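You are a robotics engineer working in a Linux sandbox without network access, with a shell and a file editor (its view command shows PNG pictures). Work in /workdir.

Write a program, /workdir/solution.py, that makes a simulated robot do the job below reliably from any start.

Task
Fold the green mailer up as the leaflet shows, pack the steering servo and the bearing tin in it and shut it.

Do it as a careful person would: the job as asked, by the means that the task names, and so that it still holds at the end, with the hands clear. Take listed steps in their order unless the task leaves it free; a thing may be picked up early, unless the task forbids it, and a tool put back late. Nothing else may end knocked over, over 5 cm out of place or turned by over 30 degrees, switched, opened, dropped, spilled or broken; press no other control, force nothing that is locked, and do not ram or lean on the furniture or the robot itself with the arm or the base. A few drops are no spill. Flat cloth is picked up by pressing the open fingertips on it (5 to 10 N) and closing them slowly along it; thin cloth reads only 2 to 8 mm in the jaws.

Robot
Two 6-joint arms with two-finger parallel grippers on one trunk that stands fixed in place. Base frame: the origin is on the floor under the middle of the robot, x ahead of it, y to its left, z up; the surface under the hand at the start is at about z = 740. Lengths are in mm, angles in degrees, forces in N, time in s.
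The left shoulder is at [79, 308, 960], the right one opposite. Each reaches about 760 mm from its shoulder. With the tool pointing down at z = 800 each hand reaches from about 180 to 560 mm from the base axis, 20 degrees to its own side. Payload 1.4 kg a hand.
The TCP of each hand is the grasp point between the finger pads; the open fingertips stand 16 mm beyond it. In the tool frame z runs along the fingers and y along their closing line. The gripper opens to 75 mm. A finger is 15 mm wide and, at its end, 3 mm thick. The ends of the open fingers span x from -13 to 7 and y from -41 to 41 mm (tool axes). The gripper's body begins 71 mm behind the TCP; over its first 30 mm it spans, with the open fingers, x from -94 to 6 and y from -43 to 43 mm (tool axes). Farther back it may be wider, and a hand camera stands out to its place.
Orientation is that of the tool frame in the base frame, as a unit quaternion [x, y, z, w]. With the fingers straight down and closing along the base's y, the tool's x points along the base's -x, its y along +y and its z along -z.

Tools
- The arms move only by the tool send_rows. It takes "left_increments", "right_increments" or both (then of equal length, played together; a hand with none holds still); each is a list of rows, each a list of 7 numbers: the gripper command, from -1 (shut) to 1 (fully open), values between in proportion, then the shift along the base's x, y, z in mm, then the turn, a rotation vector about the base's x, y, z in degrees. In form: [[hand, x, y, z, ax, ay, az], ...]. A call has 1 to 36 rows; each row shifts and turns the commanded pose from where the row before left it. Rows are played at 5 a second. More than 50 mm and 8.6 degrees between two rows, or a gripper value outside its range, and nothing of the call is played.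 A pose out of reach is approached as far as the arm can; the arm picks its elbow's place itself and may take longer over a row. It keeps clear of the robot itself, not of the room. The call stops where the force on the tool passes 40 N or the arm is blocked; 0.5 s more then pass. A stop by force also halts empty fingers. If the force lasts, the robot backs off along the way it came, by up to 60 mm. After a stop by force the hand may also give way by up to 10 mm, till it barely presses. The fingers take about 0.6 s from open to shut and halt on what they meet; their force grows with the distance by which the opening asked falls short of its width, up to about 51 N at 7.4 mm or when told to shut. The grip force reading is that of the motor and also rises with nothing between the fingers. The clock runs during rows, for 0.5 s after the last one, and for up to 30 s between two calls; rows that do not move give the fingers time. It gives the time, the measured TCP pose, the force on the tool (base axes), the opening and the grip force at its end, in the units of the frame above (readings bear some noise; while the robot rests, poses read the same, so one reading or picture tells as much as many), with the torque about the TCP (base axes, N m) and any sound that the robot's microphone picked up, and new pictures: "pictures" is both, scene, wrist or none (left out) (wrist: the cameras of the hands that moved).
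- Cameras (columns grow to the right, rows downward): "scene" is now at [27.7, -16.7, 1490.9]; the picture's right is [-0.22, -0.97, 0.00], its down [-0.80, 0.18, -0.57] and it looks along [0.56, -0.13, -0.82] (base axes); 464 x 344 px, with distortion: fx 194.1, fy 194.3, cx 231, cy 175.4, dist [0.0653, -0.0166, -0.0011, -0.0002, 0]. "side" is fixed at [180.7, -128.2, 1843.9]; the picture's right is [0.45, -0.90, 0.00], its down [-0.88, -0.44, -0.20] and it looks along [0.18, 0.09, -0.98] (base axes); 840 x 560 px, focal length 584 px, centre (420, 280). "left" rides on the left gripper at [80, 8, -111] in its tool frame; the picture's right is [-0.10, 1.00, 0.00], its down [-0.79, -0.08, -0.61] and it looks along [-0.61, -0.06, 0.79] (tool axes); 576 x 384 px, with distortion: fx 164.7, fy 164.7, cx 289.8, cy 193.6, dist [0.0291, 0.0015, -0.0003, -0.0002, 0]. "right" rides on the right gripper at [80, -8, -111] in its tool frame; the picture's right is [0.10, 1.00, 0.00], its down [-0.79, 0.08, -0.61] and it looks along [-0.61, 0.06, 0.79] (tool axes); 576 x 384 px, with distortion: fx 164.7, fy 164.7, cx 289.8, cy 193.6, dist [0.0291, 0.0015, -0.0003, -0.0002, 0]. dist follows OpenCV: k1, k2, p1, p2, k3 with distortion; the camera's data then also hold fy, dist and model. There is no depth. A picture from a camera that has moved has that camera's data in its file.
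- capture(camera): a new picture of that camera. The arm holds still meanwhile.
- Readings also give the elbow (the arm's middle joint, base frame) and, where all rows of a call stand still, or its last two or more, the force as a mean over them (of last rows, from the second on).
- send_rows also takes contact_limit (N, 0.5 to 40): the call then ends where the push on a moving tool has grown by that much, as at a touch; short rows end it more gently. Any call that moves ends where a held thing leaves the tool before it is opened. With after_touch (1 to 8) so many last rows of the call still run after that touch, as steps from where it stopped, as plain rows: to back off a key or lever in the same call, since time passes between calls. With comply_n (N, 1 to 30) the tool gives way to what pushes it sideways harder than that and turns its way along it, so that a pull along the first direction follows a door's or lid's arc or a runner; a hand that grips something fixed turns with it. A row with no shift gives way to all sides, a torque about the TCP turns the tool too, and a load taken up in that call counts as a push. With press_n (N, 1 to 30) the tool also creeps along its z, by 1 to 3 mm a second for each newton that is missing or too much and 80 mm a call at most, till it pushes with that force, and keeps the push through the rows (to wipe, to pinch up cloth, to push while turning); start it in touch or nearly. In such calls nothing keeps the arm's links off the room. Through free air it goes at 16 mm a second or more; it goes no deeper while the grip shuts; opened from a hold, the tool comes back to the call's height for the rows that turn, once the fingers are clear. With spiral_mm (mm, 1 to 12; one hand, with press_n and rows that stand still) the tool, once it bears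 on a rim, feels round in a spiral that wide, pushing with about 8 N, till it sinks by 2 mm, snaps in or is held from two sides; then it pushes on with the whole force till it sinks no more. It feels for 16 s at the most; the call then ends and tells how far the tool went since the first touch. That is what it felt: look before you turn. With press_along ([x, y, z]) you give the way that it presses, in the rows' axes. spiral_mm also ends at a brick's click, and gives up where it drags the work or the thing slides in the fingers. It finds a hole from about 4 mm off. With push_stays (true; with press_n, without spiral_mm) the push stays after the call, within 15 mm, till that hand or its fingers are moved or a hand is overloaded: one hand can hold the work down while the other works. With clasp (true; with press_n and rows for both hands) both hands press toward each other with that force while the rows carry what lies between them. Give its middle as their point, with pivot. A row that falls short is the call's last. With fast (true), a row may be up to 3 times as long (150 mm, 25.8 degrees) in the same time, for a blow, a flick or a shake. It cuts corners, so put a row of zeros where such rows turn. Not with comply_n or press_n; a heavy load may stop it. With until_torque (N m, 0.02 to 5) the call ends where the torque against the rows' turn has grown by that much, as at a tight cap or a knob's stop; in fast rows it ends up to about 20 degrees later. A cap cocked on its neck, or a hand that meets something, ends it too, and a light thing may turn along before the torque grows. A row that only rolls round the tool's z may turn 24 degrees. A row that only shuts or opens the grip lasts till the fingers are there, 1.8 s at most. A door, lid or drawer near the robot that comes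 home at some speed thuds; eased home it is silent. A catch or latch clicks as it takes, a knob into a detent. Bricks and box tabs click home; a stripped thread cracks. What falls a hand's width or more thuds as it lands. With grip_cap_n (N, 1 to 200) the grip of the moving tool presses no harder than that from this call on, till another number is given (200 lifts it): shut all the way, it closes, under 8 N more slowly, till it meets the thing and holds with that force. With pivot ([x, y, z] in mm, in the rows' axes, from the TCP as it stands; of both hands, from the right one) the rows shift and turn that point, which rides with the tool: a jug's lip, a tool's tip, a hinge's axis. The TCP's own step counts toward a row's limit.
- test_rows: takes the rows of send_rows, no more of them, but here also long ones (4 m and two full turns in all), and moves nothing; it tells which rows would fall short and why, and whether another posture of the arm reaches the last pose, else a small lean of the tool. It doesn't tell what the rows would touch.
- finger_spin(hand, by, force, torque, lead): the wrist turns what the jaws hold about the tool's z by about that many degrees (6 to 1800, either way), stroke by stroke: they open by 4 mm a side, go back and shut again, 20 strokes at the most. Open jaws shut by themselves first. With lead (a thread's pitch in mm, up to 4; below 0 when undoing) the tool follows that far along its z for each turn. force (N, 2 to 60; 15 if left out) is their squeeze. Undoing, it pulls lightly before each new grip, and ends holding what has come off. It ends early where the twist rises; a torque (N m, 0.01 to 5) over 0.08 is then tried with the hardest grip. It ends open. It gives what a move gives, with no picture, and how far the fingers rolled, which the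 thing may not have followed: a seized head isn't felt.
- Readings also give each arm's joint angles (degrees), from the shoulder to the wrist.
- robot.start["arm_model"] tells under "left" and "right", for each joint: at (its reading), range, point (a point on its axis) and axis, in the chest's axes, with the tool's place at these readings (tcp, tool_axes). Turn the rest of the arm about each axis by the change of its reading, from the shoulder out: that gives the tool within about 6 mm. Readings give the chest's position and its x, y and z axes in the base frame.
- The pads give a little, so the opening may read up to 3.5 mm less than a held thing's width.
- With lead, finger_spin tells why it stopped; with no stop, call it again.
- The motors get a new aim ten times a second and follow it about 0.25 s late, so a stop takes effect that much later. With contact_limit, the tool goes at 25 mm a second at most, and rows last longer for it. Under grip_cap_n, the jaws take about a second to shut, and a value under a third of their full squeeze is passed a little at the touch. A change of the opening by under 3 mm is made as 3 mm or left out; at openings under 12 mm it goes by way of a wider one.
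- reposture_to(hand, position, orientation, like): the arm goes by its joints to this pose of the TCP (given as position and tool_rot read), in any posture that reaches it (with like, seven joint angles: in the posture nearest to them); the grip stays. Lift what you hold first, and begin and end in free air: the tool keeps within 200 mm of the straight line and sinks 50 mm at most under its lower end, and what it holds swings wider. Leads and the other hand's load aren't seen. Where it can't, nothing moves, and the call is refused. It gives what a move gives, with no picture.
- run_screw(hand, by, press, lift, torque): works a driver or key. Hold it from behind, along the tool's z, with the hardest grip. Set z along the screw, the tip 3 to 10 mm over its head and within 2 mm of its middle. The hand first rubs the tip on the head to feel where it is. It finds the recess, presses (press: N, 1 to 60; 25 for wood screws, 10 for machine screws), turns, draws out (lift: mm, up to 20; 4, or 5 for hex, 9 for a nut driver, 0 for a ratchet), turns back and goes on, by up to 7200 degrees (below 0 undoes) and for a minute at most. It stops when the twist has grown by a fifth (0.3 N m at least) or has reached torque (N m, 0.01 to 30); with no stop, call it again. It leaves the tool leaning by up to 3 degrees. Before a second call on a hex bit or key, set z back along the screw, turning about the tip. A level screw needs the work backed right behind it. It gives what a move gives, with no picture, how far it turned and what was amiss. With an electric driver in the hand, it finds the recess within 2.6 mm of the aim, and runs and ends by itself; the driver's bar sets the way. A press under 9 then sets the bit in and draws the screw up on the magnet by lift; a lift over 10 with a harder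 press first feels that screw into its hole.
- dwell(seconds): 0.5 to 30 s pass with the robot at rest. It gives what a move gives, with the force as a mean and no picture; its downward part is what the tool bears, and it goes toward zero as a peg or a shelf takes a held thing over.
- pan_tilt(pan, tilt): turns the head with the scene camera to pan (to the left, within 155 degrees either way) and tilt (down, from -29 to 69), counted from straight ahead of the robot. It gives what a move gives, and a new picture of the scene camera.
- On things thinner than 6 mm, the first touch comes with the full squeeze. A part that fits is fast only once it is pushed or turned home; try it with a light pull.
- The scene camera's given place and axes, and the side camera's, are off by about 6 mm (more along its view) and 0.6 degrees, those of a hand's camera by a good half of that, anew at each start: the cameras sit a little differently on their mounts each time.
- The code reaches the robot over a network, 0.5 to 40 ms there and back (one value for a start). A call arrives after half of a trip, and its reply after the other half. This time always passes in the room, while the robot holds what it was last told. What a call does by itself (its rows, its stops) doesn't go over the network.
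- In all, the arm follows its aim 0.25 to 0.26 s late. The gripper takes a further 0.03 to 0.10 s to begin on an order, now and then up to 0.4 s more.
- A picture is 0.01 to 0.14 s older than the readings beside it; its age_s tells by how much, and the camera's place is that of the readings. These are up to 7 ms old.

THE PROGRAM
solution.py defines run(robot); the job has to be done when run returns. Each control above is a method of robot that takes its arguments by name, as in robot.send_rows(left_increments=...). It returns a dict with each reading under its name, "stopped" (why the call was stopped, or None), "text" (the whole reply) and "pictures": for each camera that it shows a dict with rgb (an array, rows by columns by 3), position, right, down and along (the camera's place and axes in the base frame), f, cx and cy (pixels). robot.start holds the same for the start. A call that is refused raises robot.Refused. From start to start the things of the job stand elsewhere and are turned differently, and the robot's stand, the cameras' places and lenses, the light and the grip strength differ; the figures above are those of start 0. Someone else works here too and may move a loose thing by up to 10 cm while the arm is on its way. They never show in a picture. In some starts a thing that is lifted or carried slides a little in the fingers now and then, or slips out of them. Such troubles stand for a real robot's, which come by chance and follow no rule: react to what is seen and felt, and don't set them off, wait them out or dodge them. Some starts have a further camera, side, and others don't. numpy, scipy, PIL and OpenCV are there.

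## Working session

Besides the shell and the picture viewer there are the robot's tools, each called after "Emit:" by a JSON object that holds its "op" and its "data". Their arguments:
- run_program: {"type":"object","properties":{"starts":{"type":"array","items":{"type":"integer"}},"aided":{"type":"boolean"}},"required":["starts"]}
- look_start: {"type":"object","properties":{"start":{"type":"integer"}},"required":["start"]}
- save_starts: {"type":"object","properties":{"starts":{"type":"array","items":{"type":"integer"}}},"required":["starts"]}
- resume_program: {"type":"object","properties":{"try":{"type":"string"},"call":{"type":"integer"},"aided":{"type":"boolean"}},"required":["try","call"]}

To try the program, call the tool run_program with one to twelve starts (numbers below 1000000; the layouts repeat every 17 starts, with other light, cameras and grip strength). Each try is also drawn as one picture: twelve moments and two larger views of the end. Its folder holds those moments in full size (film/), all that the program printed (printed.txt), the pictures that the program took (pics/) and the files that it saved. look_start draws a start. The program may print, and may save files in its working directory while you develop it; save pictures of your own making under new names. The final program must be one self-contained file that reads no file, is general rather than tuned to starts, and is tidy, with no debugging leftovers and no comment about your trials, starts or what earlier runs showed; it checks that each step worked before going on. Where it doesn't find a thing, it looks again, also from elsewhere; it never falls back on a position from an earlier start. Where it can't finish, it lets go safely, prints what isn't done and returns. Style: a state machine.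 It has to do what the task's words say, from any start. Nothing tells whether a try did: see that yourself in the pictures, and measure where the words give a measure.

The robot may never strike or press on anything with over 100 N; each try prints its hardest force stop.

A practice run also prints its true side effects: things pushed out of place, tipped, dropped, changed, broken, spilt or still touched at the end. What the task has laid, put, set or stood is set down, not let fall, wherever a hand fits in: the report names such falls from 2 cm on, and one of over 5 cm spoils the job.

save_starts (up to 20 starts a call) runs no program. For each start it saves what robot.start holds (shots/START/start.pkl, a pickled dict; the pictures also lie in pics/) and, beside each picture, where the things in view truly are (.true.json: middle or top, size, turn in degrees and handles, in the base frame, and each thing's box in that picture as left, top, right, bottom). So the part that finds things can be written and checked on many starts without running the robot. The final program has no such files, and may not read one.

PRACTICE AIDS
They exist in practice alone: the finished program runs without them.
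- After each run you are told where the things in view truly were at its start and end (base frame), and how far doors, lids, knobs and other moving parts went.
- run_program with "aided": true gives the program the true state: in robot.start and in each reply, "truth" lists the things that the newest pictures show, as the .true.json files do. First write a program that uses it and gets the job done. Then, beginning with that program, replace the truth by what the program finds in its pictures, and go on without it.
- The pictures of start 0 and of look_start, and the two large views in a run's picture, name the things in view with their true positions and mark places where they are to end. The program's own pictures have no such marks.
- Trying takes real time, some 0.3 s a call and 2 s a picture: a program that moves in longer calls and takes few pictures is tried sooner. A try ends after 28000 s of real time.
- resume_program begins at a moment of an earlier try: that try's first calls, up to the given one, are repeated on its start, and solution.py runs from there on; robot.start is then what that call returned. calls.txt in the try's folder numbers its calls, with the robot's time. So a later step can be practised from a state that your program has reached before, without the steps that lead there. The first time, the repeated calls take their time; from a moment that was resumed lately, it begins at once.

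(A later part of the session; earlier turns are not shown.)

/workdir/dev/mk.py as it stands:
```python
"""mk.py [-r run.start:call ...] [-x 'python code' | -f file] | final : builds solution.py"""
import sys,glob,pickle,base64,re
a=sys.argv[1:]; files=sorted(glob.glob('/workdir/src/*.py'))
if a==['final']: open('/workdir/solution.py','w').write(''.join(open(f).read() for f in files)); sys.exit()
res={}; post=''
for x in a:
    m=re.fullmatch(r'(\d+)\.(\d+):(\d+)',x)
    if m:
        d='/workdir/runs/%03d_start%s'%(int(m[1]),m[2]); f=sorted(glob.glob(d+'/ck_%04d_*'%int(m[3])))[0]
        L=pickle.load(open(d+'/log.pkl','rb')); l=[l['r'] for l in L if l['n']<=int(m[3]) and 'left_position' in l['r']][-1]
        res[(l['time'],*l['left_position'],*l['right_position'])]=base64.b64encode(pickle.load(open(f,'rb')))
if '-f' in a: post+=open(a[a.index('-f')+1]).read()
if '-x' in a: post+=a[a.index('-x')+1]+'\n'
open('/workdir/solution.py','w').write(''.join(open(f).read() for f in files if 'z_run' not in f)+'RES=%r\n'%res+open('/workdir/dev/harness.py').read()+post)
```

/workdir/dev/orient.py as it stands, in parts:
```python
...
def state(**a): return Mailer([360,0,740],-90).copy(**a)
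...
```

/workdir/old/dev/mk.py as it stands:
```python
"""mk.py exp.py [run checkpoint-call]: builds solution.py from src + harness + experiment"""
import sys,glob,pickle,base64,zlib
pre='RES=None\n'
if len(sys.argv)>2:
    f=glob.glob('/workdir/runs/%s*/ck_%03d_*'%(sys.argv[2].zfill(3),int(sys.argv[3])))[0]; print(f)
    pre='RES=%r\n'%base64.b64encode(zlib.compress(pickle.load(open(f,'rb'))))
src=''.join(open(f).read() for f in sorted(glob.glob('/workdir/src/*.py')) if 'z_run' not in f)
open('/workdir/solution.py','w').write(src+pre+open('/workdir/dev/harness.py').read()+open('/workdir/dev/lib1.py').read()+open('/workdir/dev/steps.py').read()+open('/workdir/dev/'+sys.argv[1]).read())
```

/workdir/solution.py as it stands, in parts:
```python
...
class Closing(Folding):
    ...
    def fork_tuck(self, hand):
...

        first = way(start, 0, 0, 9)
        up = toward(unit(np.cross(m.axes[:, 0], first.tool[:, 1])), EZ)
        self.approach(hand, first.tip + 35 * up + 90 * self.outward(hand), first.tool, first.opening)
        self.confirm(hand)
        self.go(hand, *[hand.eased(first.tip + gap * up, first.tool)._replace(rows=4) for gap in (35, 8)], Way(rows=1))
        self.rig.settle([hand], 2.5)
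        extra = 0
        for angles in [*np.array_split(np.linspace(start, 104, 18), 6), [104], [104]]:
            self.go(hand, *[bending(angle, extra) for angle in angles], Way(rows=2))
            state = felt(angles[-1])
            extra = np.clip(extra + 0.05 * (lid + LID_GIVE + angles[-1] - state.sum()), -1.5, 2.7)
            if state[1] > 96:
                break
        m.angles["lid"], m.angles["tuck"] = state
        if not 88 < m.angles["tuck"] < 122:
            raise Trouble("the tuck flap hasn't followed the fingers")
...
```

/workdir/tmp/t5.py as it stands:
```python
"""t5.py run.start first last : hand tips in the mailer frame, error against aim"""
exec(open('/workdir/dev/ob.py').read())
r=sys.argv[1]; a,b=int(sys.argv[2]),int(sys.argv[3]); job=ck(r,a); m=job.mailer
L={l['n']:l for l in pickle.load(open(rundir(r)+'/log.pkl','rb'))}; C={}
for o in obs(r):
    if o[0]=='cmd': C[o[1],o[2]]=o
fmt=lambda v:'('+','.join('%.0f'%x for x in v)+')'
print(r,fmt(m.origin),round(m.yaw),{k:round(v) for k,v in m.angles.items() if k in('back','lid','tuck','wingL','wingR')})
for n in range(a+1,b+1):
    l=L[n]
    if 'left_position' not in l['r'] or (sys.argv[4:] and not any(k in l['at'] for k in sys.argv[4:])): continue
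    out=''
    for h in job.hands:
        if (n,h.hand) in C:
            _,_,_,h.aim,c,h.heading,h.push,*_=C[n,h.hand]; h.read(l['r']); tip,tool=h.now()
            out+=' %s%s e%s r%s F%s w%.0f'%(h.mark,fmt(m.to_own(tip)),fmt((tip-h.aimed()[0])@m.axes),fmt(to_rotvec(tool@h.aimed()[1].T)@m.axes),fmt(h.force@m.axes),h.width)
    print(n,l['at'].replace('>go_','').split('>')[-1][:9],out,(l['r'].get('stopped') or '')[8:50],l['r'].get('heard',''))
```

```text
truly, parts that move: green mailer right front ear turns from 90 (shut) to 0 (open) degrees: -0 at the start, -23.4 to 144 on the way, 89.5 at the end; green mailer right inner wall turns from 90 (shut) to 0 (open) degrees: 0 at the start, -0.5 to 111.5 on the way, 96.3 at the end; green mailer right wall top turns from 90 (shut) to 0 (open) degrees: 0 at the start, -7.2 to 87.5 on the way, 83 at the end; green mailer right outer wall turns from 90 (shut) to 0 (open) degrees: -0 at the start, -0.2 to 90.4 on the way, 89.6 at the end; green mailer front wall turns from 90 (shut) to 0 (open) degrees: 0 at the start, 0 to 144.8 on the way, 89.2 at the end; green mailer right back ear turns from 90 (shut) to 0 (open) degrees: 0 at the start, -10.6 to 137.8 on the way, 89.5 at the end; green mailer left front ear turns from 90 (shut) to 0 (open) degrees: -0 at the start, -23.4 to 144.2 on the way, 89.5 at the end; green mailer back wall turns from 90 (shut) to 0 (open) degrees: -0 at the start, -0 to 91.3 on the way, 91.2 at the end
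546 END done

start 7067: the program ran to its end; ended at 1199 s after 556 calls; force stops 0; side effects: none; picture: runs/123_start7067/film.png
truly, at the start (base frame, mm): green mailer middle [471.0, 0.0, 741.0], turned -78.0 degrees; steering servo middle [559.0, 279.0, 750.0], turned -104.0 degrees; green mailer inside top [475.0, 1.0, 743.0], turned -78.0 degrees; bearing tin middle [525.0, -394.0, 748.0], turned -75.0 degrees; green mailer right front ear middle [414.0, -126.0, 741.0], turned to -0.0 degrees (shut 90.0, open 0.0); green mailer right wall top middle [503.0, -150.0, 741.0], turned to 0.0 degrees (shut 90.0, open 0.0); green mailer right inner wall middle [510.0, -182.0, 741.0], turned to 0.0 degrees (shut 90.0, open 0.0); green mailer right outer wall middle [496.0, -118.0, 741.0], turned to -0.0 degrees (shut 90.0, open 0.0); green mailer front wall middle [390.0, -18.0, 741.0], turned to 0.0 degrees (shut 90.0, open 0.0); green mailer right back ear middle [575.0, -91.0, 741.0], turned to 0.0 degrees (shut 90.0, open 0.0); green mailer left front ear middle [367.0, 91.0, 741.0], turned to -0.0 degrees (shut 90.0, open 0.0); green mailer back wall middle [553.0, 18.0, 741.0], turned to -0.0 degrees (shut 90.0, open 0.0); green mailer left outer wall middle [446.0, 118.0, 741.0], turned to -0.0 degrees (shut 90.0, open 0.0); green mailer right lid wing middle [655.0, -64.0, 741.0], turned to 0.0 degrees (shut 90.0, open 0.0); green mailer left inner wall middle [432.0, 181.0, 741.0], turned to 0.0 degrees (shut 90.0, open 0.0); green mailer left wall top middle [439.0, 150.0, 741.0], turned to 0.0 degrees (shut 90.0, open 0.0)
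truly, at the end (base frame, mm): green mailer middle [392.0, 9.0, 741.0], turned -103.0 degrees; steering servo middle [405.0, 32.0, 753.0], turned 169.0 degrees; green mailer inside top [396.0, 8.0, 743.0], turned -103.0 degrees; bearing tin middle [389.0, -22.0, 751.0], turned -91.0 degrees; green mailer right wall top middle [371.0, -77.0, 801.0], turned to 81.6 degrees (shut 90.0, open 0.0); green mailer left front ear middle [382.0, 101.0, 770.0], turned to 89.5 degrees (shut 90.0, open 0.0); green mailer left wall top middle [412.0, 94.0, 801.0], turned to 84.1 degrees (shut 90.0, open 0.0); green mailer right outer wall middle [370.0, -80.0, 771.0], turned to 89.6 degrees (shut 90.0, open 0.0); green mailer right front ear middle [341.0, -69.0, 770.0], turned to 89.5 degrees (shut 90.0, open 0.0); green mailer right inner wall middle [372.0, -73.0, 773.0], turned to 97.6 degrees (shut 90.0, open 0.0); green mailer left outer wall middle [413.0, 97.0, 771.0], turned to 89.6 degrees (shut 90.0, open 0.0); green mailer right back ear middle [400.0, -83.0, 769.0], turned to 89.5 degrees (shut 90.0, open 0.0); green mailer right lid wing middle [374.0, -67.0, 777.0], turned to 94.8 degrees (shut 90.0, open 0.0); green mailer left inner wall middle [411.0, 90.0, 772.0], turned to 95.1 degrees (shut 90.0, open 0.0); green mailer left lid wing middle [410.0, 84.0, 777.0], turned to 94.6 degrees (shut 90.0, open 0.0)
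truly, parts that move: green mailer right front ear turns from 90 (shut) to 0 (open) degrees: -0 at the start, -12.1 to 140.6 on the way, 89.5 at the end; green mailer right wall top turns from 90 (shut) to 0 (open) degrees: 0 at the start, -0.1 to 89.7 on the way, 81.6 at the end; green mailer right inner wall turns from 90 (shut) to 0 (open) degrees: 0 at the start, 0 to 111.6 on the way, 97.6 at the end; green mailer right outer wall turns from 90 (shut) to 0 (open) degrees: -0 at the start, -0 to 90.4 on the way, 89.6 at the end; green mailer front wall turns from 90 (shut) to 0 (open) degrees: 0 at the start, 0 to 140.7 on the way, 89.2 at the end; green mailer right back ear turns from 90 (shut) to 0 (open) degrees: 0 at the start, -10.6 to 139 on the way, 89.5 at the end; green mailer left front ear turns from 90 (shut) to 0 (open) degrees: -0 at the start, -12.1 to 146.8 on the way, 89.5 at the end; green mailer back wall turns from 90 (shut) to 0 (open) degrees: -0 at the start, -0 to 91.3 on the way, 91.2 at the end
556 END done

start 7048: the program ran to its end; ended at 1189 s after 544 calls; force stops 0; side effects: none; picture: runs/123_start7048/film.png
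truly, at the start (base frame, mm): green mailer middle [473.0, -131.0, 741.0], turned -64.0 degrees; steering servo middle [536.0, 174.0, 750.0], turned -95.0 degrees; green mailer inside top [477.0, -129.0, 743.0], turned -64.0 degrees; bearing tin middle [562.0, -459.0, 748.0], turned -107.0 degrees; green mailer right front ear middle [449.0, -267.0, 741.0], turned to -0.0 degrees (shut 90.0, open 0.0); green mailer right inner wall middle [555.0, -297.0, 741.0], turned to 0.0 degrees (shut 90.0, open 0.0)
truly, at the end (base frame, mm): green mailer middle [386.0, 5.0, 741.0], turned -100.0 degrees; steering servo middle [396.0, 34.0, 753.0], turned -2.0 degrees; green mailer inside top [390.0, 4.0, 743.0], turned -100.0 degrees; bearing tin middle [381.0, -22.0, 751.0], turned -117.0 degrees; green mailer right wall top middle [370.0, -82.0, 801.0], turned to 79.9 degrees (shut 90.0, open 0.0); green mailer left front ear middle [371.0, 96.0, 770.0], turned to 89.5 degrees (shut 90.0, open 0.0); green mailer left wall top middle [401.0, 91.0, 801.0], turned to 80.8 degrees (shut 90.0, open 0.0); green mailer right outer wall middle [370.0, -85.0, 771.0], turned to 89.6 degrees (shut 90.0, open 0.0); green mailer right front ear middle [340.0, -76.0, 770.0], turned to 89.5 degrees (shut 90.0, open 0.0); green mailer left outer wall middle [402.0, 94.0, 771.0], turned to 89.6 degrees (shut 90.0, open 0.0); green mailer right inner wall middle [371.0, -78.0, 773.0], turned to 99.3 degrees (shut 90.0, open 0.0); green mailer left inner wall middle [400.0, 87.0, 773.0], turned to 98.4 degrees (shut 90.0, open 0.0); green mailer right back ear middle [400.0, -87.0, 769.0], turned to 89.5 degrees (shut 90.0, open 0.0); green mailer right lid wing middle [373.0, -72.0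, 777.0], turned to 95.4 degrees (shut 90.0, open 0.0); green mailer left lid wing middle [400.0, 81.0, 777.0], turned to 95.4 degrees (shut 90.0, open 0.0); green mailer left back ear middle [430.0, 86.0, 769.0], turned to 89.5 degrees (shut 90.0, open 0.0)
truly, parts that move: green mailer right front ear turns from 90 (shut) to 0 (open) degrees: -0 at the start, -12 to 142.4 on the way, 89.5 at the end; green mailer right inner wall turns from 90 (shut) to 0 (open) degrees: 0 at the start, 0 to 111.6 on the way, 99.3 at the end; green mailer front wall turns from 90 (shut) to 0 (open) degrees: 0 at the start, 0 to 140.6 on the way, 89.3 at the end; green mailer right wall top turns from 90 (shut) to 0 (open) degrees: 0 at the start, -0.1 to 86.9 on the way, 79.9 at the end; green mailer right outer wall turns from 90 (shut) to 0 (open) degrees: -0 at the start, -0 to 90.4 on the way, 89.6 at the end; green mailer left front ear turns from 90 (shut) to 0 (open) degrees: -0 at the start, -12 to 142.8 on the way, 89.5 at the end; green mailer left wall top turns from 90 (shut) to 0 (open) degrees: 0 at the start, -3.1 to 98.5 on the way, 80.8 at the end; green mailer left inner wall turns from 90 (shut) to 0 (open) degrees: 0 at the start, -1.7 to 110.8 on the way, 98.4 at the end
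544 END done

start 7076: the program ran to its end; ended at 1164 s after 537 calls; force stops 0; side effects: none; picture: runs/123_start7076/film.png
truly, at the start (base frame, mm): green mailer middle [408.0, -49.0, 741.0], turned -134.0 degrees; steering servo middle [515.0, 273.0, 750.0], turned -80.0 degrees; green mailer inside top [411.0, -52.0, 743.0], turned -134.0 degrees; bearing tin middle [532.0, -377.0, 748.0], turned -70.0 degrees; green mailer front wall middle [349.0, 9.0, 741.0], turned to 0.0 degrees (shut 90.0, open 0.0); green mailer left front ear middle [427.0, 88.0, 741.0], turned to -0.0 degrees (shut 90.0, open 0.0); green mailer right front ear middle [272.0, -72.0, 741.0], turned to -0.0 degrees (shut 90.0, open 0.0); green mailer left outer wall middle [492.0, 37.0, 741.0], turned to -0.0 degrees (shut 90.0, open 0.0); green mailer left wall top middle [515.0, 61.0, 741.0], turned to 0.0 degrees (shut 90.0, open 0.0); green mailer right outer wall middle [324.0, -136.0, 741.0], turned to -0.0 degrees (shut 90.0, open 0.0); green mailer left inner wall middle [538.0, 84.0, 741.0], turned to 0.0 degrees (shut 90.0, open 0.0); green mailer right wall top middle [302.0, -159.0, 741.0], turned to -0.0 degrees (shut 90.0, open 0.0); green mailer back wall middle [468.0, -107.0, 741.0], turned to -0.0 degrees (shut 90.0, open 0.0); green mailer left back ear middle [545.0, -27.0, 741.0], turned to 0.0 degrees (shut 90.0, open 0.0); green mailer right inner wall middle [279.0, -182.0, 741.0], turned to 0.0 degrees (shut 90.0, open 0.0); green mailer right back ear middle [390.0, -186.0, 741.0], turned to 0.0 degrees (shut 90.0, open 0.0)
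truly, at the end (base frame, mm): green mailer middle [382.0, 6.0, 741.0], turned -98.0 degrees; steering servo middle [392.0, 34.0, 753.0], turned -4.0 degrees; green mailer inside top [386.0, 6.0, 743.0], turned -98.0 degrees; bearing tin middle [382.0, -22.0, 751.0], turned -80.0 degrees; green mailer left front ear middle [363.0, 97.0, 770.0], turned to 89.5 degrees (shut 90.0, open 0.0); green mailer left wall top middle [394.0, 93.0, 801.0], turned to 84.1 degrees (shut 90.0, open 0.0); green mailer right wall top middle [370.0, -81.0, 801.0], turned to 77.7 degrees (shut 90.0, open 0.0); green mailer left outer wall middle [394.0, 96.0, 771.0], turned to 89.6 degrees (shut 90.0, open 0.0); green mailer right front ear middle [339.0, -77.0, 770.0], turned to 89.5 degrees (shut 90.0, open 0.0); green mailer right outer wall middle [369.0, -84.0, 771.0], turned to 89.7 degrees (shut 90.0, open 0.0); green mailer left inner wall middle [393.0, 89.0, 772.0], turned to 95.1 degrees (shut 90.0, open 0.0); green mailer right inner wall middle [370.0, -77.0, 773.0], turned to 101.5 degrees (shut 90.0, open 0.0); green mailer left lid wing middle [393.0, 83.0, 777.0], turned to 95.9 degrees (shut 90.0, open 0.0); green mailer right lid wing middle [372.0, -72.0, 777.0], turned to 92.4 degrees (shut 90.0, open 0.0); green mailer right back ear middle [399.0, -85.0, 769.0], turned to 89.5 degrees (shut 90.0, open 0.0); green mailer left back ear middle [423.0, 89.0, 769.0], turned to 89.5 degrees (shut 90.0, open 0.0)
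truly, parts that move: green mailer front wall turns from 90 (shut) to 0 (open) degrees: 0 at the start, 0 to 143.3 on the way, 89.2 at the end; green mailer left front ear turns from 90 (shut) to 0 (open) degrees: -0 at the start, -19.2 to 146.3 on the way, 89.5 at the end; green mailer right front ear turns from 90 (shut) to 0 (open) degrees: -0 at the start, -19.2 to 144.8 on the way, 89.5 at the end; green mailer left outer wall turns from 90 (shut) to 0 (open) degrees: -0 at the start, -0 to 90.4 on the way, 89.6 at the end; green mailer left wall top turns from 90 (shut) to 0 (open) degrees: 0 at the start, 0 to 98.4 on the way, 84.1 at the end; green mailer right outer wall turns from 90 (shut) to 0 (open) degrees: -0 at the start, -0.4 to 90.4 on the way, 89.7 at the end; green mailer left inner wall turns from 90 (shut) to 0 (open) degrees: 0 at the start, 0 to 111.2 on the way, 95.1 at the end; green mailer right wall top turns from 90 (shut) to 0 (open) degrees: -0 at the start, -4.8 to 81.6 on the way, 77.7 at the end
537 END done

start 7052: the program ran to its end; ended at 1199 s after 556 calls; force stops 0; side effects: none; picture: runs/123_start7052/film.png
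truly, at the start (base frame, mm): green mailer middle [299.0, -5.0, 741.0], turned -118.0 degrees; steering servo middle [337.0, 377.0, 750.0], turned -106.0 degrees; green mailer inside top [302.0, -7.0, 743.0], turned -118.0 degrees; bearing tin middle [358.0, -277.0, 748.0], turned -97.0 degrees; green mailer left inner wall middle [385.0, 159.0, 741.0], turned to 0.0 degrees (shut 90.0, open 0.0); green mailer right back ear middle [320.0, -142.0, 741.0], turned to 0.0 degrees (shut 90.0, open 0.0); green mailer left wall top middle [370.0, 130.0, 741.0], turned to 0.0 degrees (shut 90.0, open 0.0); green mailer right outer wall middle [243.0, -112.0, 741.0], turned to -0.0 degrees (shut 90.0, open 0.0); green mailer left outer wall middle [355.0, 101.0, 741.0], turned to -0.0 degrees (shut 90.0, open 0.0); green mailer back wall middle [373.0, -44.0, 741.0], turned to -0.0 degrees (shut 90.0, open 0.0); green mailer left front ear middle [278.0, 131.0, 741.0], turned to -0.0 degrees (shut 90.0, open 0.0); green mailer right wall top middle [227.0, -141.0, 741.0], turned to 0.0 degrees (shut 90.0, open 0.0); green mailer right lid wing middle [399.0, -172.0, 741.0], turned to 0.0 degrees (shut 90.0, open 0.0); green mailer right inner wall middle [213.0, -170.0, 741.0], turned to 0.0 degrees (shut 90.0, open 0.0); green mailer lid middle [445.0, -82.0, 741.0], turned to -0.0 degrees (shut 90.0, open 0.0); green mailer left back ear middle [423.0, 55.0, 741.0], turned to 0.0 degrees (shut 90.0, open 0.0)
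truly, at the end (base frame, mm): green mailer middle [409.0, 3.0, 741.0], turned -100.0 degrees; steering servo middle [423.0, 28.0, 753.0], turned 172.0 degrees; green mailer inside top [413.0, 2.0, 743.0], turned -100.0 degrees; bearing tin middle [402.0, -25.0, 751.0], turned -153.0 degrees; green mailer left front ear middle [394.0, 94.0, 770.0], turned to 89.5 degrees (shut 90.0, open 0.0); blue phase lead middle [604.0, 467.0, 750.0]; orange phase lead middle [603.0, -409.0, 750.0]; green mailer left wall top middle [424.0, 89.0, 801.0], turned to 84.1 degrees (shut 90.0, open 0.0); green mailer right wall top middle [394.0, -84.0, 801.0], turned to 79.1 degrees (shut 90.0, open 0.0); green mailer right front ear middle [364.0, -78.0, 770.0], turned to 89.5 degrees (shut 90.0, open 0.0); green mailer right outer wall middle [393.0, -87.0, 771.0], turned to 89.6 degrees (shut 90.0, open 0.0); green mailer left outer wall middle [425.0, 92.0, 771.0], turned to 89.6 degrees (shut 90.0, open 0.0); yellow phase lead middle [603.0, 557.0, 750.0]; green mailer left inner wall middle [423.0, 85.0, 772.0], turned to 95.2 degrees (shut 90.0, open 0.0); green mailer right inner wall middle [395.0, -80.0, 773.0], turned to 100.1 degrees (shut 90.0, open 0.0); green mailer left lid wing middle [423.0, 78.0, 777.0], turned to 96.4 degrees (shut 90.0, open 0.0)
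truly, parts that move: green mailer left inner wall turns from 90 (shut) to 0 (open) degrees: 0 at the start, 0 to 110 on the way, 95.2 at the end; green mailer right back ear turns from 90 (shut) to 0 (open) degrees: 0 at the start, -10.3 to 137.1 on the way, 89.5 at the end; green mailer left wall top turns from 90 (shut) to 0 (open) degrees: 0 at the start, 0 to 99.4 on the way, 84.1 at the end; green mailer right outer wall turns from 90 (shut) to 0 (open) degrees: -0 at the start, -0.2 to 90.4 on the way, 89.6 at the end; green mailer left outer wall turns from 90 (shut) to 0 (open) degrees: -0 at the start, -0 to 90.4 on the way, 89.6 at the end; green mailer back wall turns from 90 (shut) to 0 (open) degrees: -0 at the start, -0 to 91.3 on the way, 91.2 at the end; green mailer left front ear turns from 90 (shut) to 0 (open) degrees: -0 at the start, -20.4 to 145.7 on the way, 89.5 at the end; green mailer right wall top turns from 90 (shut) to 0 (open) degrees: 0 at the start, -2.7 to 86.7 on the way, 79.1 at the end
556 END done

start 7031: the program ran to its end; ended at 1161 s after 522 calls; force stops 0; side effects: none; picture: runs/123_start7031/film.png
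truly, at the start (base frame, mm): green mailer middle [473.0, -131.0, 741.0], turned -64.0 degrees; steering servo middle [536.0, 174.0, 750.0], turned -95.0 degrees; green mailer inside top [477.0, -129.0, 743.0], turned -64.0 degrees; bearing tin middle [562.0, -459.0, 748.0], turned -107.0 degrees; green mailer right front ear middle [449.0, -267.0, 741.0], turned to -0.0 degrees (shut 90.0, open 0.0); green mailer left inner wall middle [391.0, 36.0, 741.0], turned to 0.0 degrees (shut 90.0, open 0.0)
truly, at the end (base frame, mm): green mailer middle [405.0, 8.0, 741.0], turned -99.0 degrees; steering servo middle [416.0, 36.0, 753.0], turned -6.0 degrees; green mailer inside top [409.0, 7.0, 743.0], turned -99.0 degrees; bearing tin middle [399.0, -17.0, 751.0], turned -117.0 degrees; green mailer left front ear middle [389.0, 99.0, 770.0], turned to 89.5 degrees (shut 90.0, open 0.0); green mailer left wall top middle [419.0, 95.0, 801.0], turned to 83.0 degrees (shut 90.0, open 0.0); green mailer right wall top middle [391.0, -79.0, 801.0], turned to 81.7 degrees (shut 90.0, open 0.0); green mailer left outer wall middle [419.0, 98.0, 771.0], turned to 89.6 degrees (shut 90.0, open 0.0); green mailer right front ear middle [361.0, -74.0, 770.0], turned to 89.5 degrees (shut 90.0, open 0.0); green mailer right outer wall middle [390.0, -82.0, 771.0], turned to 89.6 degrees (shut 90.0, open 0.0); green mailer left inner wall middle [418.0, 91.0, 772.0], turned to 96.3 degrees (shut 90.0, open 0.0); green mailer left lid wing middle [418.0, 85.0, 777.0], turned to 95.0 degrees (shut 90.0, open 0.0); green mailer right inner wall middle [391.0, -75.0, 772.0], turned to 97.5 degrees (shut 90.0, open 0.0); green mailer right lid wing middle [393.0, -68.0, 777.0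], turned to 96.1 degrees (shut 90.0, open 0.0); green mailer right back ear middle [420.0, -83.0, 769.0], turned to 89.5 degrees (shut 90.0, open 0.0); green mailer left back ear middle [448.0, 90.0, 769.0], turned to 89.5 degrees (shut 90.0, open 0.0)
truly, parts that move: green mailer right front ear turns from 90 (shut) to 0 (open) degrees: -0 at the start, -9.7 to 141.1 on the way, 89.5 at the end; green mailer left inner wall turns from 90 (shut) to 0 (open) degrees: 0 at the start, -1.8 to 106.6 on the way, 96.3 at the end; green mailer front wall turns from 90 (shut) to 0 (open) degrees: 0 at the start, -0.4 to 139.5 on the way, 89.2 at the end; green mailer right wall top turns from 90 (shut) to 0 (open) degrees: 0 at the start, -0.1 to 88.2 on the way, 81.7 at the end; green mailer right inner wall turns from 90 (shut) to 0 (open) degrees: 0 at the start, 0 to 111.5 on the way, 97.5 at the end; green mailer right outer wall turns from 90 (shut) to 0 (open) degrees: -0 at the start, -0.1 to 90.4 on the way, 89.6 at the end; green mailer left front ear turns from 90 (shut) to 0 (open) degrees: -0 at the start, -9.7 to 144.2 on the way, 89.5 at the end; green mailer left wall top turns from 90 (shut) to 0 (open) degrees: 0 at the start, -3.8 to 99.4 on the way, 83 at the end
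522 END done

start 7042: the program ran to its end; ended at 1158 s after 533 calls; force stops 0; side effects: none; picture: runs/123_start7042/film.png
truly, at the start (base frame, mm): green mailer middle [408.0, -49.0, 741.0], turned -134.0 degrees; steering servo middle [515.0, 273.0, 750.0], turned -80.0 degrees; green mailer inside top [411.0, -52.0, 743.0], turned -134.0 degrees; bearing tin middle [532.0, -377.0, 748.0], turned -70.0 degrees; green mailer front wall middle [349.0, 9.0, 741.0], turned to 0.0 degrees (shut 90.0, open 0.0); green mailer left front ear middle [427.0, 88.0, 741.0], turned to -0.0 degrees (shut 90.0, open 0.0); green mailer right front ear middle [272.0, -72.0, 741.0], turned to -0.0 degrees (shut 90.0, open 0.0); green mailer left outer wall middle [492.0, 37.0, 741.0], turned to -0.0 degrees (shut 90.0, open 0.0); green mailer left wall top middle [515.0, 61.0, 741.0], turned to 0.0 degrees (shut 90.0, open 0.0); green mailer right outer wall middle [324.0, -136.0, 741.0], turned to -0.0 degrees (shut 90.0, open 0.0); green mailer left inner wall middle [538.0, 84.0, 741.0], turned to 0.0 degrees (shut 90.0, open 0.0); green mailer right wall top middle [302.0, -159.0, 741.0], turned to -0.0 degrees (shut 90.0, open 0.0); green mailer back wall middle [468.0, -107.0, 741.0], turned to -0.0 degrees (shut 90.0, open 0.0); green mailer left back ear middle [545.0, -27.0, 741.0], turned to 0.0 degrees (shut 90.0, open 0.0); green mailer right inner wall middle [279.0, -182.0, 741.0], turned to 0.0 degrees (shut 90.0, open 0.0); green mailer right back ear middle [390.0, -186.0, 741.0], turned to 0.0 degrees (shut 90.0, open 0.0)
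truly, at the end (base frame, mm): green mailer middle [395.0, 10.0, 741.0], turned -100.0 degrees; steering servo middle [409.0, 39.0, 753.0], turned -8.0 degrees; green mailer inside top [399.0, 10.0, 743.0], turned -100.0 degrees; bearing tin middle [392.0, -19.0, 751.0], turned -145.0 degrees; green mailer left front ear middle [380.0, 102.0, 770.0], turned to 89.5 degrees (shut 90.0, open 0.0); green mailer left wall top middle [410.0, 97.0, 801.0], turned to 85.6 degrees (shut 90.0, open 0.0); green mailer right wall top middle [380.0, -76.0, 801.0], turned to 79.4 degrees (shut 90.0, open 0.0); green mailer left outer wall middle [410.0, 100.0, 771.0], turned to 89.5 degrees (shut 90.0, open 0.0); green mailer left inner wall middle [409.0, 93.0, 772.0], turned to 93.7 degrees (shut 90.0, open 0.0); green mailer right front ear middle [349.0, -71.0, 770.0], turned to 89.5 degrees (shut 90.0, open 0.0); green mailer left lid wing middle [409.0, 87.0, 777.0], turned to 95.3 degrees (shut 90.0, open 0.0); green mailer right outer wall middle [379.0, -79.0, 771.0], turned to 89.6 degrees (shut 90.0, open 0.0); green mailer right inner wall middle [380.0, -72.0, 773.0], turned to 99.8 degrees (shut 90.0, open 0.0); green mailer right lid wing middle [382.0, -67.0, 777.0], turned to 93.9 degrees (shut 90.0, open 0.0); green mailer right back ear middle [409.0, -81.0, 769.0], turned to 89.5 degrees (shut 90.0, open 0.0); green mailer left back ear middle [439.0, 91.0, 769.0], turned to 89.5 degrees (shut 90.0, open 0.0)
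truly, parts that move: green mailer front wall turns from 90 (shut) to 0 (open) degrees: 0 at the start, 0 to 142.1 on the way, 89.2 at the end; green mailer left front ear turns from 90 (shut) to 0 (open) degrees: -0 at the start, -15.2 to 146.7 on the way, 89.5 at the end; green mailer right front ear turns from 90 (shut) to 0 (open) degrees: -0 at the start, -15.2 to 145.8 on the way, 89.5 at the end; green mailer left outer wall turns from 90 (shut) to 0 (open) degrees: -0 at the start, -0 to 90.4 on the way, 89.5 at the end; green mailer left wall top turns from 90 (shut) to 0 (open) degrees: 0 at the start, 0 to 99.4 on the way, 85.6 at the end; green mailer right outer wall turns from 90 (shut) to 0 (open) degrees: -0 at the start, -0 to 90.4 on the way, 89.6 at the end; green mailer left inner wall turns from 90 (shut) to 0 (open) degrees: 0 at the start, 0 to 109.8 on the way, 93.7 at the end; green mailer right wall top turns from 90 (shut) to 0 (open) degrees: -0 at the start, -4.9 to 88.1 on the way, 79.4 at the end
533 END done

start 5004: the program ran to its end; ended at 1144 s after 520 calls; force stops 0; side effects: none; picture: runs/123_start5004/film.png
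truly, at the start (base frame, mm): green mailer middle [451.0, -69.0, 741.0], turned -84.0 degrees; steering servo middle [493.0, 266.0, 750.0], turned -95.0 degrees; green mailer inside top [455.0, -68.0, 743.0], turned -84.0 degrees; bearing tin middle [521.0, -368.0, 748.0], turned -95.0 degrees; green mailer right inner wall middle [471.0, -253.0, 741.0], turned to 0.0 degrees (shut 90.0, open 0.0); green mailer right front ear middle [381.0, -188.0, 741.0], turned to -0.0 degrees (shut 90.0, open 0.0); green mailer right wall top middle [468.0, -221.0, 741.0], turned to 0.0 degrees (shut 90.0, open 0.0); green mailer left inner wall middle [432.0, 116.0, 741.0], turned to 0.0 degrees (shut 90.0, open 0.0); green mailer right outer wall middle [464.0, -189.0, 741.0], turned to -0.0 degrees (shut 90.0, open 0.0)
truly, at the end (base frame, mm): green mailer middle [383.0, 17.0, 741.0], turned -100.0 degrees; steering servo middle [394.0, 44.0, 753.0], turned 171.0 degrees; green mailer inside top [386.0, 17.0, 743.0], turned -100.0 degrees; bearing tin middle [382.0, -11.0, 751.0], turned -137.0 degrees; green mailer left front ear middle [368.0, 109.0, 770.0], turned to 89.5 degrees (shut 90.0, open 0.0); green mailer left wall top middle [398.0, 104.0, 801.0], turned to 84.3 degrees (shut 90.0, open 0.0); green mailer left outer wall middle [398.0, 107.0, 771.0], turned to 89.6 degrees (shut 90.0, open 0.0); green mailer right wall top middle [367.0, -69.0, 801.0], turned to 78.2 degrees (shut 90.0, open 0.0); green mailer left inner wall middle [397.0, 100.0, 772.0], turned to 95.0 degrees (shut 90.0, open 0.0); green mailer left lid wing middle [397.0, 94.0, 777.0], turned to 95.3 degrees (shut 90.0, open 0.0); green mailer right front ear middle [337.0, -64.0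, 770.0], turned to 89.5 degrees (shut 90.0, open 0.0); green mailer right outer wall middle [367.0, -72.0, 771.0], turned to 89.6 degrees (shut 90.0, open 0.0); green mailer right inner wall middle [368.0, -65.0, 773.0], turned to 100.9 degrees (shut 90.0, open 0.0); green mailer left back ear middle [427.0, 99.0, 769.0], turned to 89.5 degrees (shut 90.0, open 0.0); green mailer right lid wing middle [370.0, -59.0, 777.0], turned to 94.0 degrees (shut 90.0, open 0.0); green mailer right back ear middle [397.0, -74.0, 769.0], turned to 89.5 degrees (shut 90.0, open 0.0)
truly, parts that move: green mailer right inner wall turns from 90 (shut) to 0 (open) degrees: 0 at the start, 0 to 112 on the way, 100.9 at the end; green mailer right front ear turns from 90 (shut) to 0 (open) degrees: -0 at the start, -14.8 to 143.3 on the way, 89.5 at the end; green mailer right wall top turns from 90 (shut) to 0 (open) degrees: 0 at the start, 0 to 80.4 on the way, 78.2 at the end; green mailer left inner wall turns from 90 (shut) to 0 (open) degrees: 0 at the start, -0.5 to 108.7 on the way, 95 at the end; green mailer right outer wall turns from 90 (shut) to 0 (open) degrees: -0 at the start, -0 to 90.4 on the way, 89.6 at the end; green mailer front wall turns from 90 (shut) to 0 (open) degrees: 0 at the start, 0 to 142 on the way, 89.3 at the end; green mailer left front ear turns from 90 (shut) to 0 (open) degrees: -0 at the start, -14.8 to 145.9 on the way, 89.5 at the end; green mailer left outer wall turns from 90 (shut) to 0 (open) degrees: -0 at the start, -0.1 to 90.4 on the way, 89.6 at the end
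520 END done

start 5010: the program ran to its end; ended at 1254 s after 581 calls; force stops 0; side effects: none; picture: runs/123_start5010/film.png
truly, at the start (base frame, mm): green mailer middle [471.0, 0.0, 741.0], turned -78.0 degrees; steering servo middle [559.0, 279.0, 750.0], turned -104.0 degrees; green mailer inside top [475.0, 1.0, 743.0], turned -78.0 degrees; bearing tin middle [525.0, -394.0, 748.0], turned -75.0 degrees; green mailer right front ear middle [414.0, -126.0, 741.0], turned to -0.0 degrees (shut 90.0, open 0.0); green mailer front wall middle [390.0, -18.0, 741.0], turned to 0.0 degrees (shut 90.0, open 0.0); green mailer right outer wall middle [496.0, -118.0, 741.0], turned to -0.0 degrees (shut 90.0, open 0.0); green mailer right wall top middle [503.0, -150.0, 741.0], turned to 0.0 degrees (shut 90.0, open 0.0); green mailer right inner wall middle [510.0, -182.0, 741.0], turned to 0.0 degrees (shut 90.0, open 0.0); green mailer left front ear middle [367.0, 91.0, 741.0], turned to -0.0 degrees (shut 90.0, open 0.0); green mailer right back ear middle [575.0, -91.0, 741.0], turned to 0.0 degrees (shut 90.0, open 0.0); green mailer back wall middle [553.0, 18.0, 741.0], turned to -0.0 degrees (shut 90.0, open 0.0); green mailer left outer wall middle [446.0, 118.0, 741.0], turned to -0.0 degrees (shut 90.0, open 0.0); green mailer left inner wall middle [432.0, 181.0, 741.0], turned to 0.0 degrees (shut 90.0, open 0.0); green mailer left wall top middle [439.0, 150.0, 741.0], turned to 0.0 degrees (shut 90.0, open 0.0); green mailer left back ear middle [528.0, 126.0, 741.0], turned to 0.0 degrees (shut 90.0, open 0.0)
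truly, at the end (base frame, mm): green mailer middle [391.0, 8.0, 741.0], turned -95.0 degrees; steering servo middle [399.0, 35.0, 753.0], turned 176.0 degrees; green mailer inside top [395.0, 8.0, 743.0], turned -95.0 degrees; bearing tin middle [393.0, -19.0, 751.0], turned -82.0 degrees; green mailer right wall top middle [383.0, -79.0, 801.0], turned to 80.2 degrees (shut 90.0, open 0.0); green mailer left front ear middle [369.0, 99.0, 770.0], turned to 89.5 degrees (shut 90.0, open 0.0); green mailer left wall top middle [399.0, 96.0, 801.0], turned to 84.2 degrees (shut 90.0, open 0.0); green mailer right front ear middle [353.0, -76.0, 770.0], turned to 89.5 degrees (shut 90.0, open 0.0); green mailer right outer wall middle [383.0, -82.0, 771.0], turned to 89.6 degrees (shut 90.0, open 0.0); green mailer left outer wall middle [399.0, 99.0, 771.0], turned to 89.6 degrees (shut 90.0, open 0.0); green mailer right inner wall middle [383.0, -75.0, 773.0], turned to 99.0 degrees (shut 90.0, open 0.0); green mailer left inner wall middle [399.0, 92.0, 772.0], turned to 95.0 degrees (shut 90.0, open 0.0); green mailer right lid wing middle [385.0, -69.0, 777.0], turned to 94.2 degrees (shut 90.0, open 0.0); green mailer left lid wing middle [399.0, 86.0, 777.0], turned to 94.0 degrees (shut 90.0, open 0.0); green mailer right back ear middle [413.0, -81.0, 769.0], turned to 89.5 degrees (shut 90.0, open 0.0)
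truly, parts that move: green mailer right front ear turns from 90 (shut) to 0 (open) degrees: -0 at the start, -18 to 143.6 on the way, 89.5 at the end; green mailer front wall turns from 90 (shut) to 0 (open) degrees: 0 at the start, 0 to 142.8 on the way, 89.3 at the end; green mailer right outer wall turns from 90 (shut) to 0 (open) degrees: -0 at the start, -0 to 90.4 on the way, 89.6 at the end; green mailer right wall top turns from 90 (shut) to 0 (open) degrees: 0 at the start, -0.1 to 86.5 on the way, 80.2 at the end; green mailer right inner wall turns from 90 (shut) to 0 (open) degrees: 0 at the start, 0 to 112.3 on the way, 99 at the end; green mailer left front ear turns from 90 (shut) to 0 (open) degrees: -0 at the start, -18 to 144.3 on the way, 89.5 at the end; green mailer right back ear turns from 90 (shut) to 0 (open) degrees: 0 at the start, -9.8 to 137.5 on the way, 89.5 at the end; green mailer back wall turns from 90 (shut) to 0 (open) degrees: -0 at the start, -0.1 to 91.3 on the way, 91.1 at the end
581 END done

start 5012: the program ran to its end; ended at 1202 s after 564 calls; force stops 0; side effects: none; picture: runs/123_start5012/film.png
truly, at the start (base frame, mm): green mailer middle [299.0, -5.0, 741.0], turned -118.0 degrees; steering servo middle [337.0, 377.0, 750.0], turned -106.0 degrees; green mailer inside top [302.0, -7.0, 743.0], turned -118.0 degrees; bearing tin middle [358.0, -277.0, 748.0], turned -97.0 degrees; green mailer left front ear middle [278.0, 131.0, 741.0], turned to -0.0 degrees (shut 90.0, open 0.0); green mailer left wall top middle [370.0, 130.0, 741.0], turned to 0.0 degrees (shut 90.0, open 0.0); green mailer left outer wall middle [355.0, 101.0, 741.0], turned to -0.0 degrees (shut 90.0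, open 0.0); green mailer left inner wall middle [385.0, 159.0, 741.0], turned to 0.0 degrees (shut 90.0, open 0.0); green mailer front wall middle [225.0, 33.0, 741.0], turned to 0.0 degrees (shut 90.0, open 0.0); green mailer left back ear middle [423.0, 55.0, 741.0], turned to 0.0 degrees (shut 90.0, open 0.0); green mailer back wall middle [373.0, -44.0, 741.0], turned to -0.0 degrees (shut 90.0, open 0.0); green mailer left lid wing middle [493.0, 7.0, 741.0], turned to 0.0 degrees (shut 90.0, open 0.0); green mailer right front ear middle [174.0, -66.0, 741.0], turned to -0.0 degrees (shut 90.0, open 0.0); green mailer right outer wall middle [243.0, -112.0, 741.0], turned to -0.0 degrees (shut 90.0, open 0.0); green mailer lid middle [445.0, -82.0, 741.0], turned to -0.0 degrees (shut 90.0, open 0.0); green mailer right inner wall middle [213.0, -170.0, 741.0], turned to 0.0 degrees (shut 90.0, open 0.0)
truly, at the end (base frame, mm): green mailer middle [409.0, 9.0, 741.0], turned -99.0 degrees; steering servo middle [420.0, 33.0, 753.0], turned 172.0 degrees; green mailer inside top [413.0, 9.0, 743.0], turned -99.0 degrees; bearing tin middle [405.0, -18.0, 751.0], turned -153.0 degrees; green mailer left front ear middle [392.0, 101.0, 770.0], turned to 89.5 degrees (shut 90.0, open 0.0); green mailer left wall top middle [422.0, 96.0, 801.0], turned to 83.2 degrees (shut 90.0, open 0.0); orange phase lead middle [603.0, -409.0, 750.0]; blue phase lead middle [604.0, 467.0, 750.0]; green mailer right wall top middle [395.0, -77.0, 801.0], turned to 83.0 degrees (shut 90.0, open 0.0); green mailer left outer wall middle [423.0, 99.0, 771.0], turned to 89.6 degrees (shut 90.0, open 0.0); green mailer left inner wall middle [422.0, 92.0, 772.0], turned to 96.1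 degrees (shut 90.0, open 0.0); yellow phase lead middle [603.0, 557.0, 750.0]; green mailer right front ear middle [365.0, -73.0, 770.0], turned to 89.5 degrees (shut 90.0, open 0.0); green mailer left lid wing middle [422.0, 86.0, 777.0], turned to 94.1 degrees (shut 90.0, open 0.0); green mailer right outer wall middle [394.0, -81.0, 771.0], turned to 89.6 degrees (shut 90.0, open 0.0); green mailer right inner wall middle [395.0, -74.0, 772.0], turned to 96.2 degrees (shut 90.0, open 0.0)
truly, parts that move: green mailer left front ear turns from 90 (shut) to 0 (open) degrees: -0 at the start, -15.8 to 144.6 on the way, 89.5 at the end; green mailer left wall top turns from 90 (shut) to 0 (open) degrees: 0 at the start, 0 to 98.5 on the way, 83.2 at the end; green mailer left outer wall turns from 90 (shut) to 0 (open) degrees: -0 at the start, -0 to 90.3 on the way, 89.6 at the end; green mailer left inner wall turns from 90 (shut) to 0 (open) degrees: 0 at the start, 0 to 111.1 on the way, 96.1 at the end; green mailer front wall turns from 90 (shut) to 0 (open) degrees: 0 at the start, 0 to 142.1 on the way, 89.3 at the end; green mailer left back ear turns from 90 (shut) to 0 (open) degrees: 0 at the start, -0.7 to 143.5 on the way, 89.5 at the end; green mailer back wall turns from 90 (shut) to 0 (open) degrees: -0 at the start, -0 to 91.3 on the way, 91.1 at the end; green mailer left lid wing turns from 90 (shut) to 0 (open) degrees: 0 at the start, 0 to 157.3 on the way, 94.1 at the end
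564 END done
```

```bash
cd /workdir && python3 tmp/t26.py 123; grep -h '!!' runs/123_*/log.txt | cut -c1-170; for d in runs/123_*; do echo $d $(grep -E '^[0-9]+ ' $d/log.txt | awk '{print $2}' | uniq -c | awk '$1>1 && $2!~/clear|fold_ears|make_side|fold_wing|pack/ || $1>2 {printf "%s×%s ", $2,$1}') $(grep -h spot $d/log.txt | awk '{printf "%s:%s ", $3,$5}'); done
```

```text
123.5004 484 t39 | F z 1,1,2,2,1,1 end 1,0,1 5.3 | P -2,-2,-4 -2,-3,-4 -2,-3,-4 -2,-1,-3 | L -2,1,-1 1,3,4 1,-0,-0 | lid=91 (386,15) -100
123.5010 527 t36 | F z 0,-0,1,1,-1,-33 end 14,-14,-33 4.8 | P  | L  | the tuck flap hasn't followed th
123.5010 547 t56 | F z 2,2,2,1,1 end 0,2,1 3.9 | P -1,-2,-5 -1,-2,-1 -1,-3,-0 -1,0,1 | L -0,2,1 -0,1,6 0,-4,-0 | lid=91 wL=94 (399,3) -96(0,1) -0
123.5011 590 t38 | F z 0,1,2,2,-0,-1 end 0,1,-1 5.0 | P 1,-1,-2 1,-2,-1 1,-2,-3 1,-2,-3 | L 1,1,-1 1,2,4 1,-1,-0 | lid=91 (385,7) -102(1,1) -0
123.5012 528 t37 | F z -0,-0,1,1,-1,-2 end 2,-1,-2 4.7 | P -2,-1,-2 -1,-2,-1 -2,-3,-3 -2,-2,-4 | L -1,-0,-2 -1,1,2 1,-0,2 | lid=92 (406,12) -99
123.7031 488 t42 | F z 0,0,1,1,0,-0 end 1,2,-0 4.8 | P 0,-1,-2 -0,-3,-4 -0,-2,-4 -0,-1,-3 | L 0,1,0 1,1,4 1,-4,-2 | lid=91 wL=95 (391,9) -100
123.7042 498 t38 | F z 1,1,1,2,1,0 end 0,1,0 5.2 | P -0,-2,-4 0,-2,-1 -0,-2,0 -0,-2,-4 | L -0,-1,-2 0,-0,3 1,-4,-3 | lid=91 (399,11) -100
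123.7048 508 t39 | F z 0,-0,1,1,-1,-0 end 1,1,-0 4.7 | P -2,-3,-2 -2,-5,-3 -1,-4,-2 -2,-0,-2 | L -2,-2,0 -1,-1,4 1,-3,1 | lid=91 wL=95 (382,6) -100
123.7052 517 t37 | F z 0,0,1,2,0,-1 end 0,-1,-1 4.9 | P -2,2,0 -1,-1,-1 -2,-2,-3 -1,-0,-0 | L -1,-0,-0 -1,0,5 4,-0,2 | lid=91 (406,7) -100(1,-1) -0
123.7060 521 t40 | F z -0,1,2,2,0,-0 end 2,2,-0 5.0 | P 1,-4,-3 1,-4,-5 1,-2,-4 1,-0,-3 | L 0,-1,1 1,0,5 3,-1,1 | lid=91 (398,10) -100
123.7067 520 t39 | F z 1,1,1,1,-2 end 0,1,-2 5.1 | P -6,3,-6 -6,3,-1 -7,-0,-2 -6,2,-3 | L -5,3,-1 -3,3,3 -1,1,-1 | lid=91 wL=95 (391,8) -103(0,0) -0
123.7074 510 t39 | F z 1,1,2,1,-1,-2 end -1,1,-2 5.0 | P -0,-3,-3 0,-3,-2 -0,-4,-3 -0,-2,-4 | L -2,-0,-0 -1,2,6 1,7,9 | lid=91 (388,13) -108
123.7076 503 t37 | F z 0,-0,1,2,0,-1 end 1,1,-1 4.9 | P -1,-1,-1 -1,-1,2 -0,-1,1 -0,-1,-1 | L 0,1,-0 0,1,5 1,-4,-2 | lid=91 (387,7) -98
  !! 520 The mailer is folded, packed and shut.
  !! 538 shut: the tuck flap hasn't followed the fingers
  !! 581 The mailer is folded, packed and shut.
  !! 624 The mailer is folded, packed and shut.
  !! 564 The mailer is folded, packed and shut.
  !! 522 The mailer is folded, packed and shut.
  !! 446 pack: the bearing tin isn't where it was seen
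  !! 533 The mailer is folded, packed and shut.
  !! 544 The mailer is folded, packed and shut.
  !! 556 The mailer is folded, packed and shut.
  !! 558 The mailer is folded, packed and shut.
  !! 556 The mailer is folded, packed and shut.
  !! 546 The mailer is folded, packed and shut.
  !! 426 pack: the mailer has moved
  !! 537 The mailer is folded, packed and shut.
runs/123_start5004 spin×2 steer:0.70 beari:0.78 steer:0.81 steer:0.80 beari:0.93 steer:0.72 steer:0.77 beari:0.91 beari:0.86
runs/123_start5010 spin×3 slide×2 steer:0.70 beari:0.79 steer:0.84 beari:0.75 steer:0.69 steer:0.67 steer:0.68 beari:0.91 beari:0.72
runs/123_start5011 slide×2 spin×2 steer:0.70 beari:0.70 steer:0.85 beari:0.89 steer:0.80 steer:0.78 beari:0.92 beari:0.68
runs/123_start5012 shift×2 steer:0.60 beari:0.76 steer:0.80 steer:0.80 beari:0.94 steer:0.77 steer:0.78 beari:0.93 beari:0.84
runs/123_start7031 spin×2 crack_front×2 steer:0.67 beari:0.78 steer:0.84 steer:0.73 steer:0.66 beari:0.65 beari:0.45
runs/123_start7042 steer:0.71 beari:0.78 steer:0.79 beari:0.88 steer:0.74 steer:0.78 beari:0.21 beari:0.83 beari:0.91 beari:0.89
runs/123_start7048 spin×2 steer:0.74 beari:0.75 steer:0.83 steer:0.75 steer:0.68 beari:0.78 beari:0.81
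runs/123_start7052 slide×2 shift×2 steer:0.60 beari:0.78 steer:0.81 steer:0.82 beari:0.91 steer:0.82 steer:0.78 beari:0.88 beari:0.83
runs/123_start7060 crack_front×2 shift×2 steer:0.63 beari:0.80 steer:0.82 beari:0.93 steer:0.72 steer:0.81 beari:0.91 beari:0.53
runs/123_start7067 spin×3 steer:0.69 beari:0.76 steer:0.82 steer:0.81 beari:0.88 steer:0.70 steer:0.68 beari:0.89 beari:0.49
runs/123_start7074 slide×2 spin×3 steer:0.50 beari:0.77 steer:0.78 beari:0.84 steer:0.78 steer:0.74 beari:0.90 beari:0.84
runs/123_start7076 steer:0.70 beari:0.74 steer:0.75 beari:0.82 steer:0.77 steer:0.75 steer:0.79 beari:0.91 beari:0.81
```

```bash
cd /workdir && cat > tmp/x.py <<'EOF'
TRACE=('pinch_tuck','lower_lid','fork_tuck')
STOP=lambda job: job.state[0] in('recover','inspect')
_rep=rep
def rep(job,tag,*hands): _rep(job,tag[:5]+' P%.1f o%.0f'%(-hands[0].push[2],hands[0].opening),*hands)
EOF
python3 dev/mk.py 123.5010:527 -f tmp/x.py; sed -i 's/np.array_split(np.linspace(start, 104, 18), 6)/np.array_split(np.linspace(start, 104, 18), [3,6,9,12,15,16,17])/' solution.py; python3 tmp/t5.py 123.5010 527 539 | cut -c1-120; grep -B3 -A3 '^527' runs/123_start5010/log.txt | cut -c1-200;  grep gauge runs/123_*/log.txt
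```

```text
123.5010 (394,-2,740) -90 {'back': 89, 'lid': 2, 'tuck': 36, 'wingR': 94, 'wingL': 84}
528 approach  R(134,40,228) e(-0,2,-2) r(1,-0,0) F(0,-5,-0) w31  
530 fork_tuck  R(44,28,202) e(0,1,-3) r(-0,0,-0) F(0,-5,-0) w31  
531 settle  R(44,29,202) e(0,1,-3) r(-0,0,-0) F(0,-5,-0) w31  
532 settle  R(45,26,204) e(0,-1,-1) r(-0,-0,-0) F(0,-5,-0) w31  
533 fork_tuck  R(46,9,189) e(2,-1,0) r(-0,-0,-0) F(0,-5,-0) w23  
534 fork_tuck  R(46,-0,180) e(2,-2,-0) r(-0,-0,-0) F(0,-5,-0) w23  
535 fork_tuck  R(46,-2,173) e(2,-1,1) r(-0,0,0) F(0,-5,-0) w23  
536 fork_tuck  R(46,-3,165) e(2,-1,1) r(0,-0,-0) F(0,-5,-0) w23  
537 fork_tuck  R(46,0,155) e(2,1,-1) r(0,-0,-0) F(0,-5,-0) w24  
538 fork_tuck  R(58,-12,114) e(14,-14,-33) r(-6,-4,-1) F(0,-5,-0) w23  
539 let_go  L(-232,-14,129) e(-0,2,-1) r(-0,-0,-0) F(-0,-0,-2) w40 R(50,-4,131) e(6,-6,-16) r(-2,-2,-0) F(0,-5,-0) w37  
    spot 508 beari 75 0.72 (402,-31) e(0,-0)
510 crack_tuck
     (394,-2) -90 e(-1,1) -0.3  front=90(-1) tuck=34(+2) wL=94(-10)
527 shut
  !! 538 shut: the tuck flap hasn't followed the fingers
538 recover
     (397,-3) -88 e(-0,-0) -0.0  tuck=55(+1) wL=94(-8)
runs/123_start5004/log.txt:    gauge [ 3.3 -2.9  0.2] -0.1
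runs/123_start5010/log.txt:    gauge [ 7.4 -6.4  0.1] -0.3
runs/123_start5011/log.txt:    gauge [5.1 0.  0.1] -0.4
runs/123_start5012/log.txt:    gauge [-2.4  2.3  0.1] 0.3
runs/123_start7031/log.txt:    gauge [-13.7  -0.1   0.5] -0.1
runs/123_start7042/log.txt:    gauge [ 4.5 -0.2 -0. ] -0.3
runs/123_start7048/log.txt:    gauge [-3.7  1.4  0.5] 0.1
runs/123_start7052/log.txt:    gauge [-3.6  3.8  0.1] 0.5
runs/123_start7060/log.txt:    gauge [-0.1  0.1  0.3] 0.0
runs/123_start7067/log.txt:    gauge [-1.  -0.8  0.1] 0.2
runs/123_start7074/log.txt:    gauge [1.9 2.9 0.2] 0.4
runs/123_start7076/log.txt:    gauge [ 6.2 -0.2  0. ] -0.3
```

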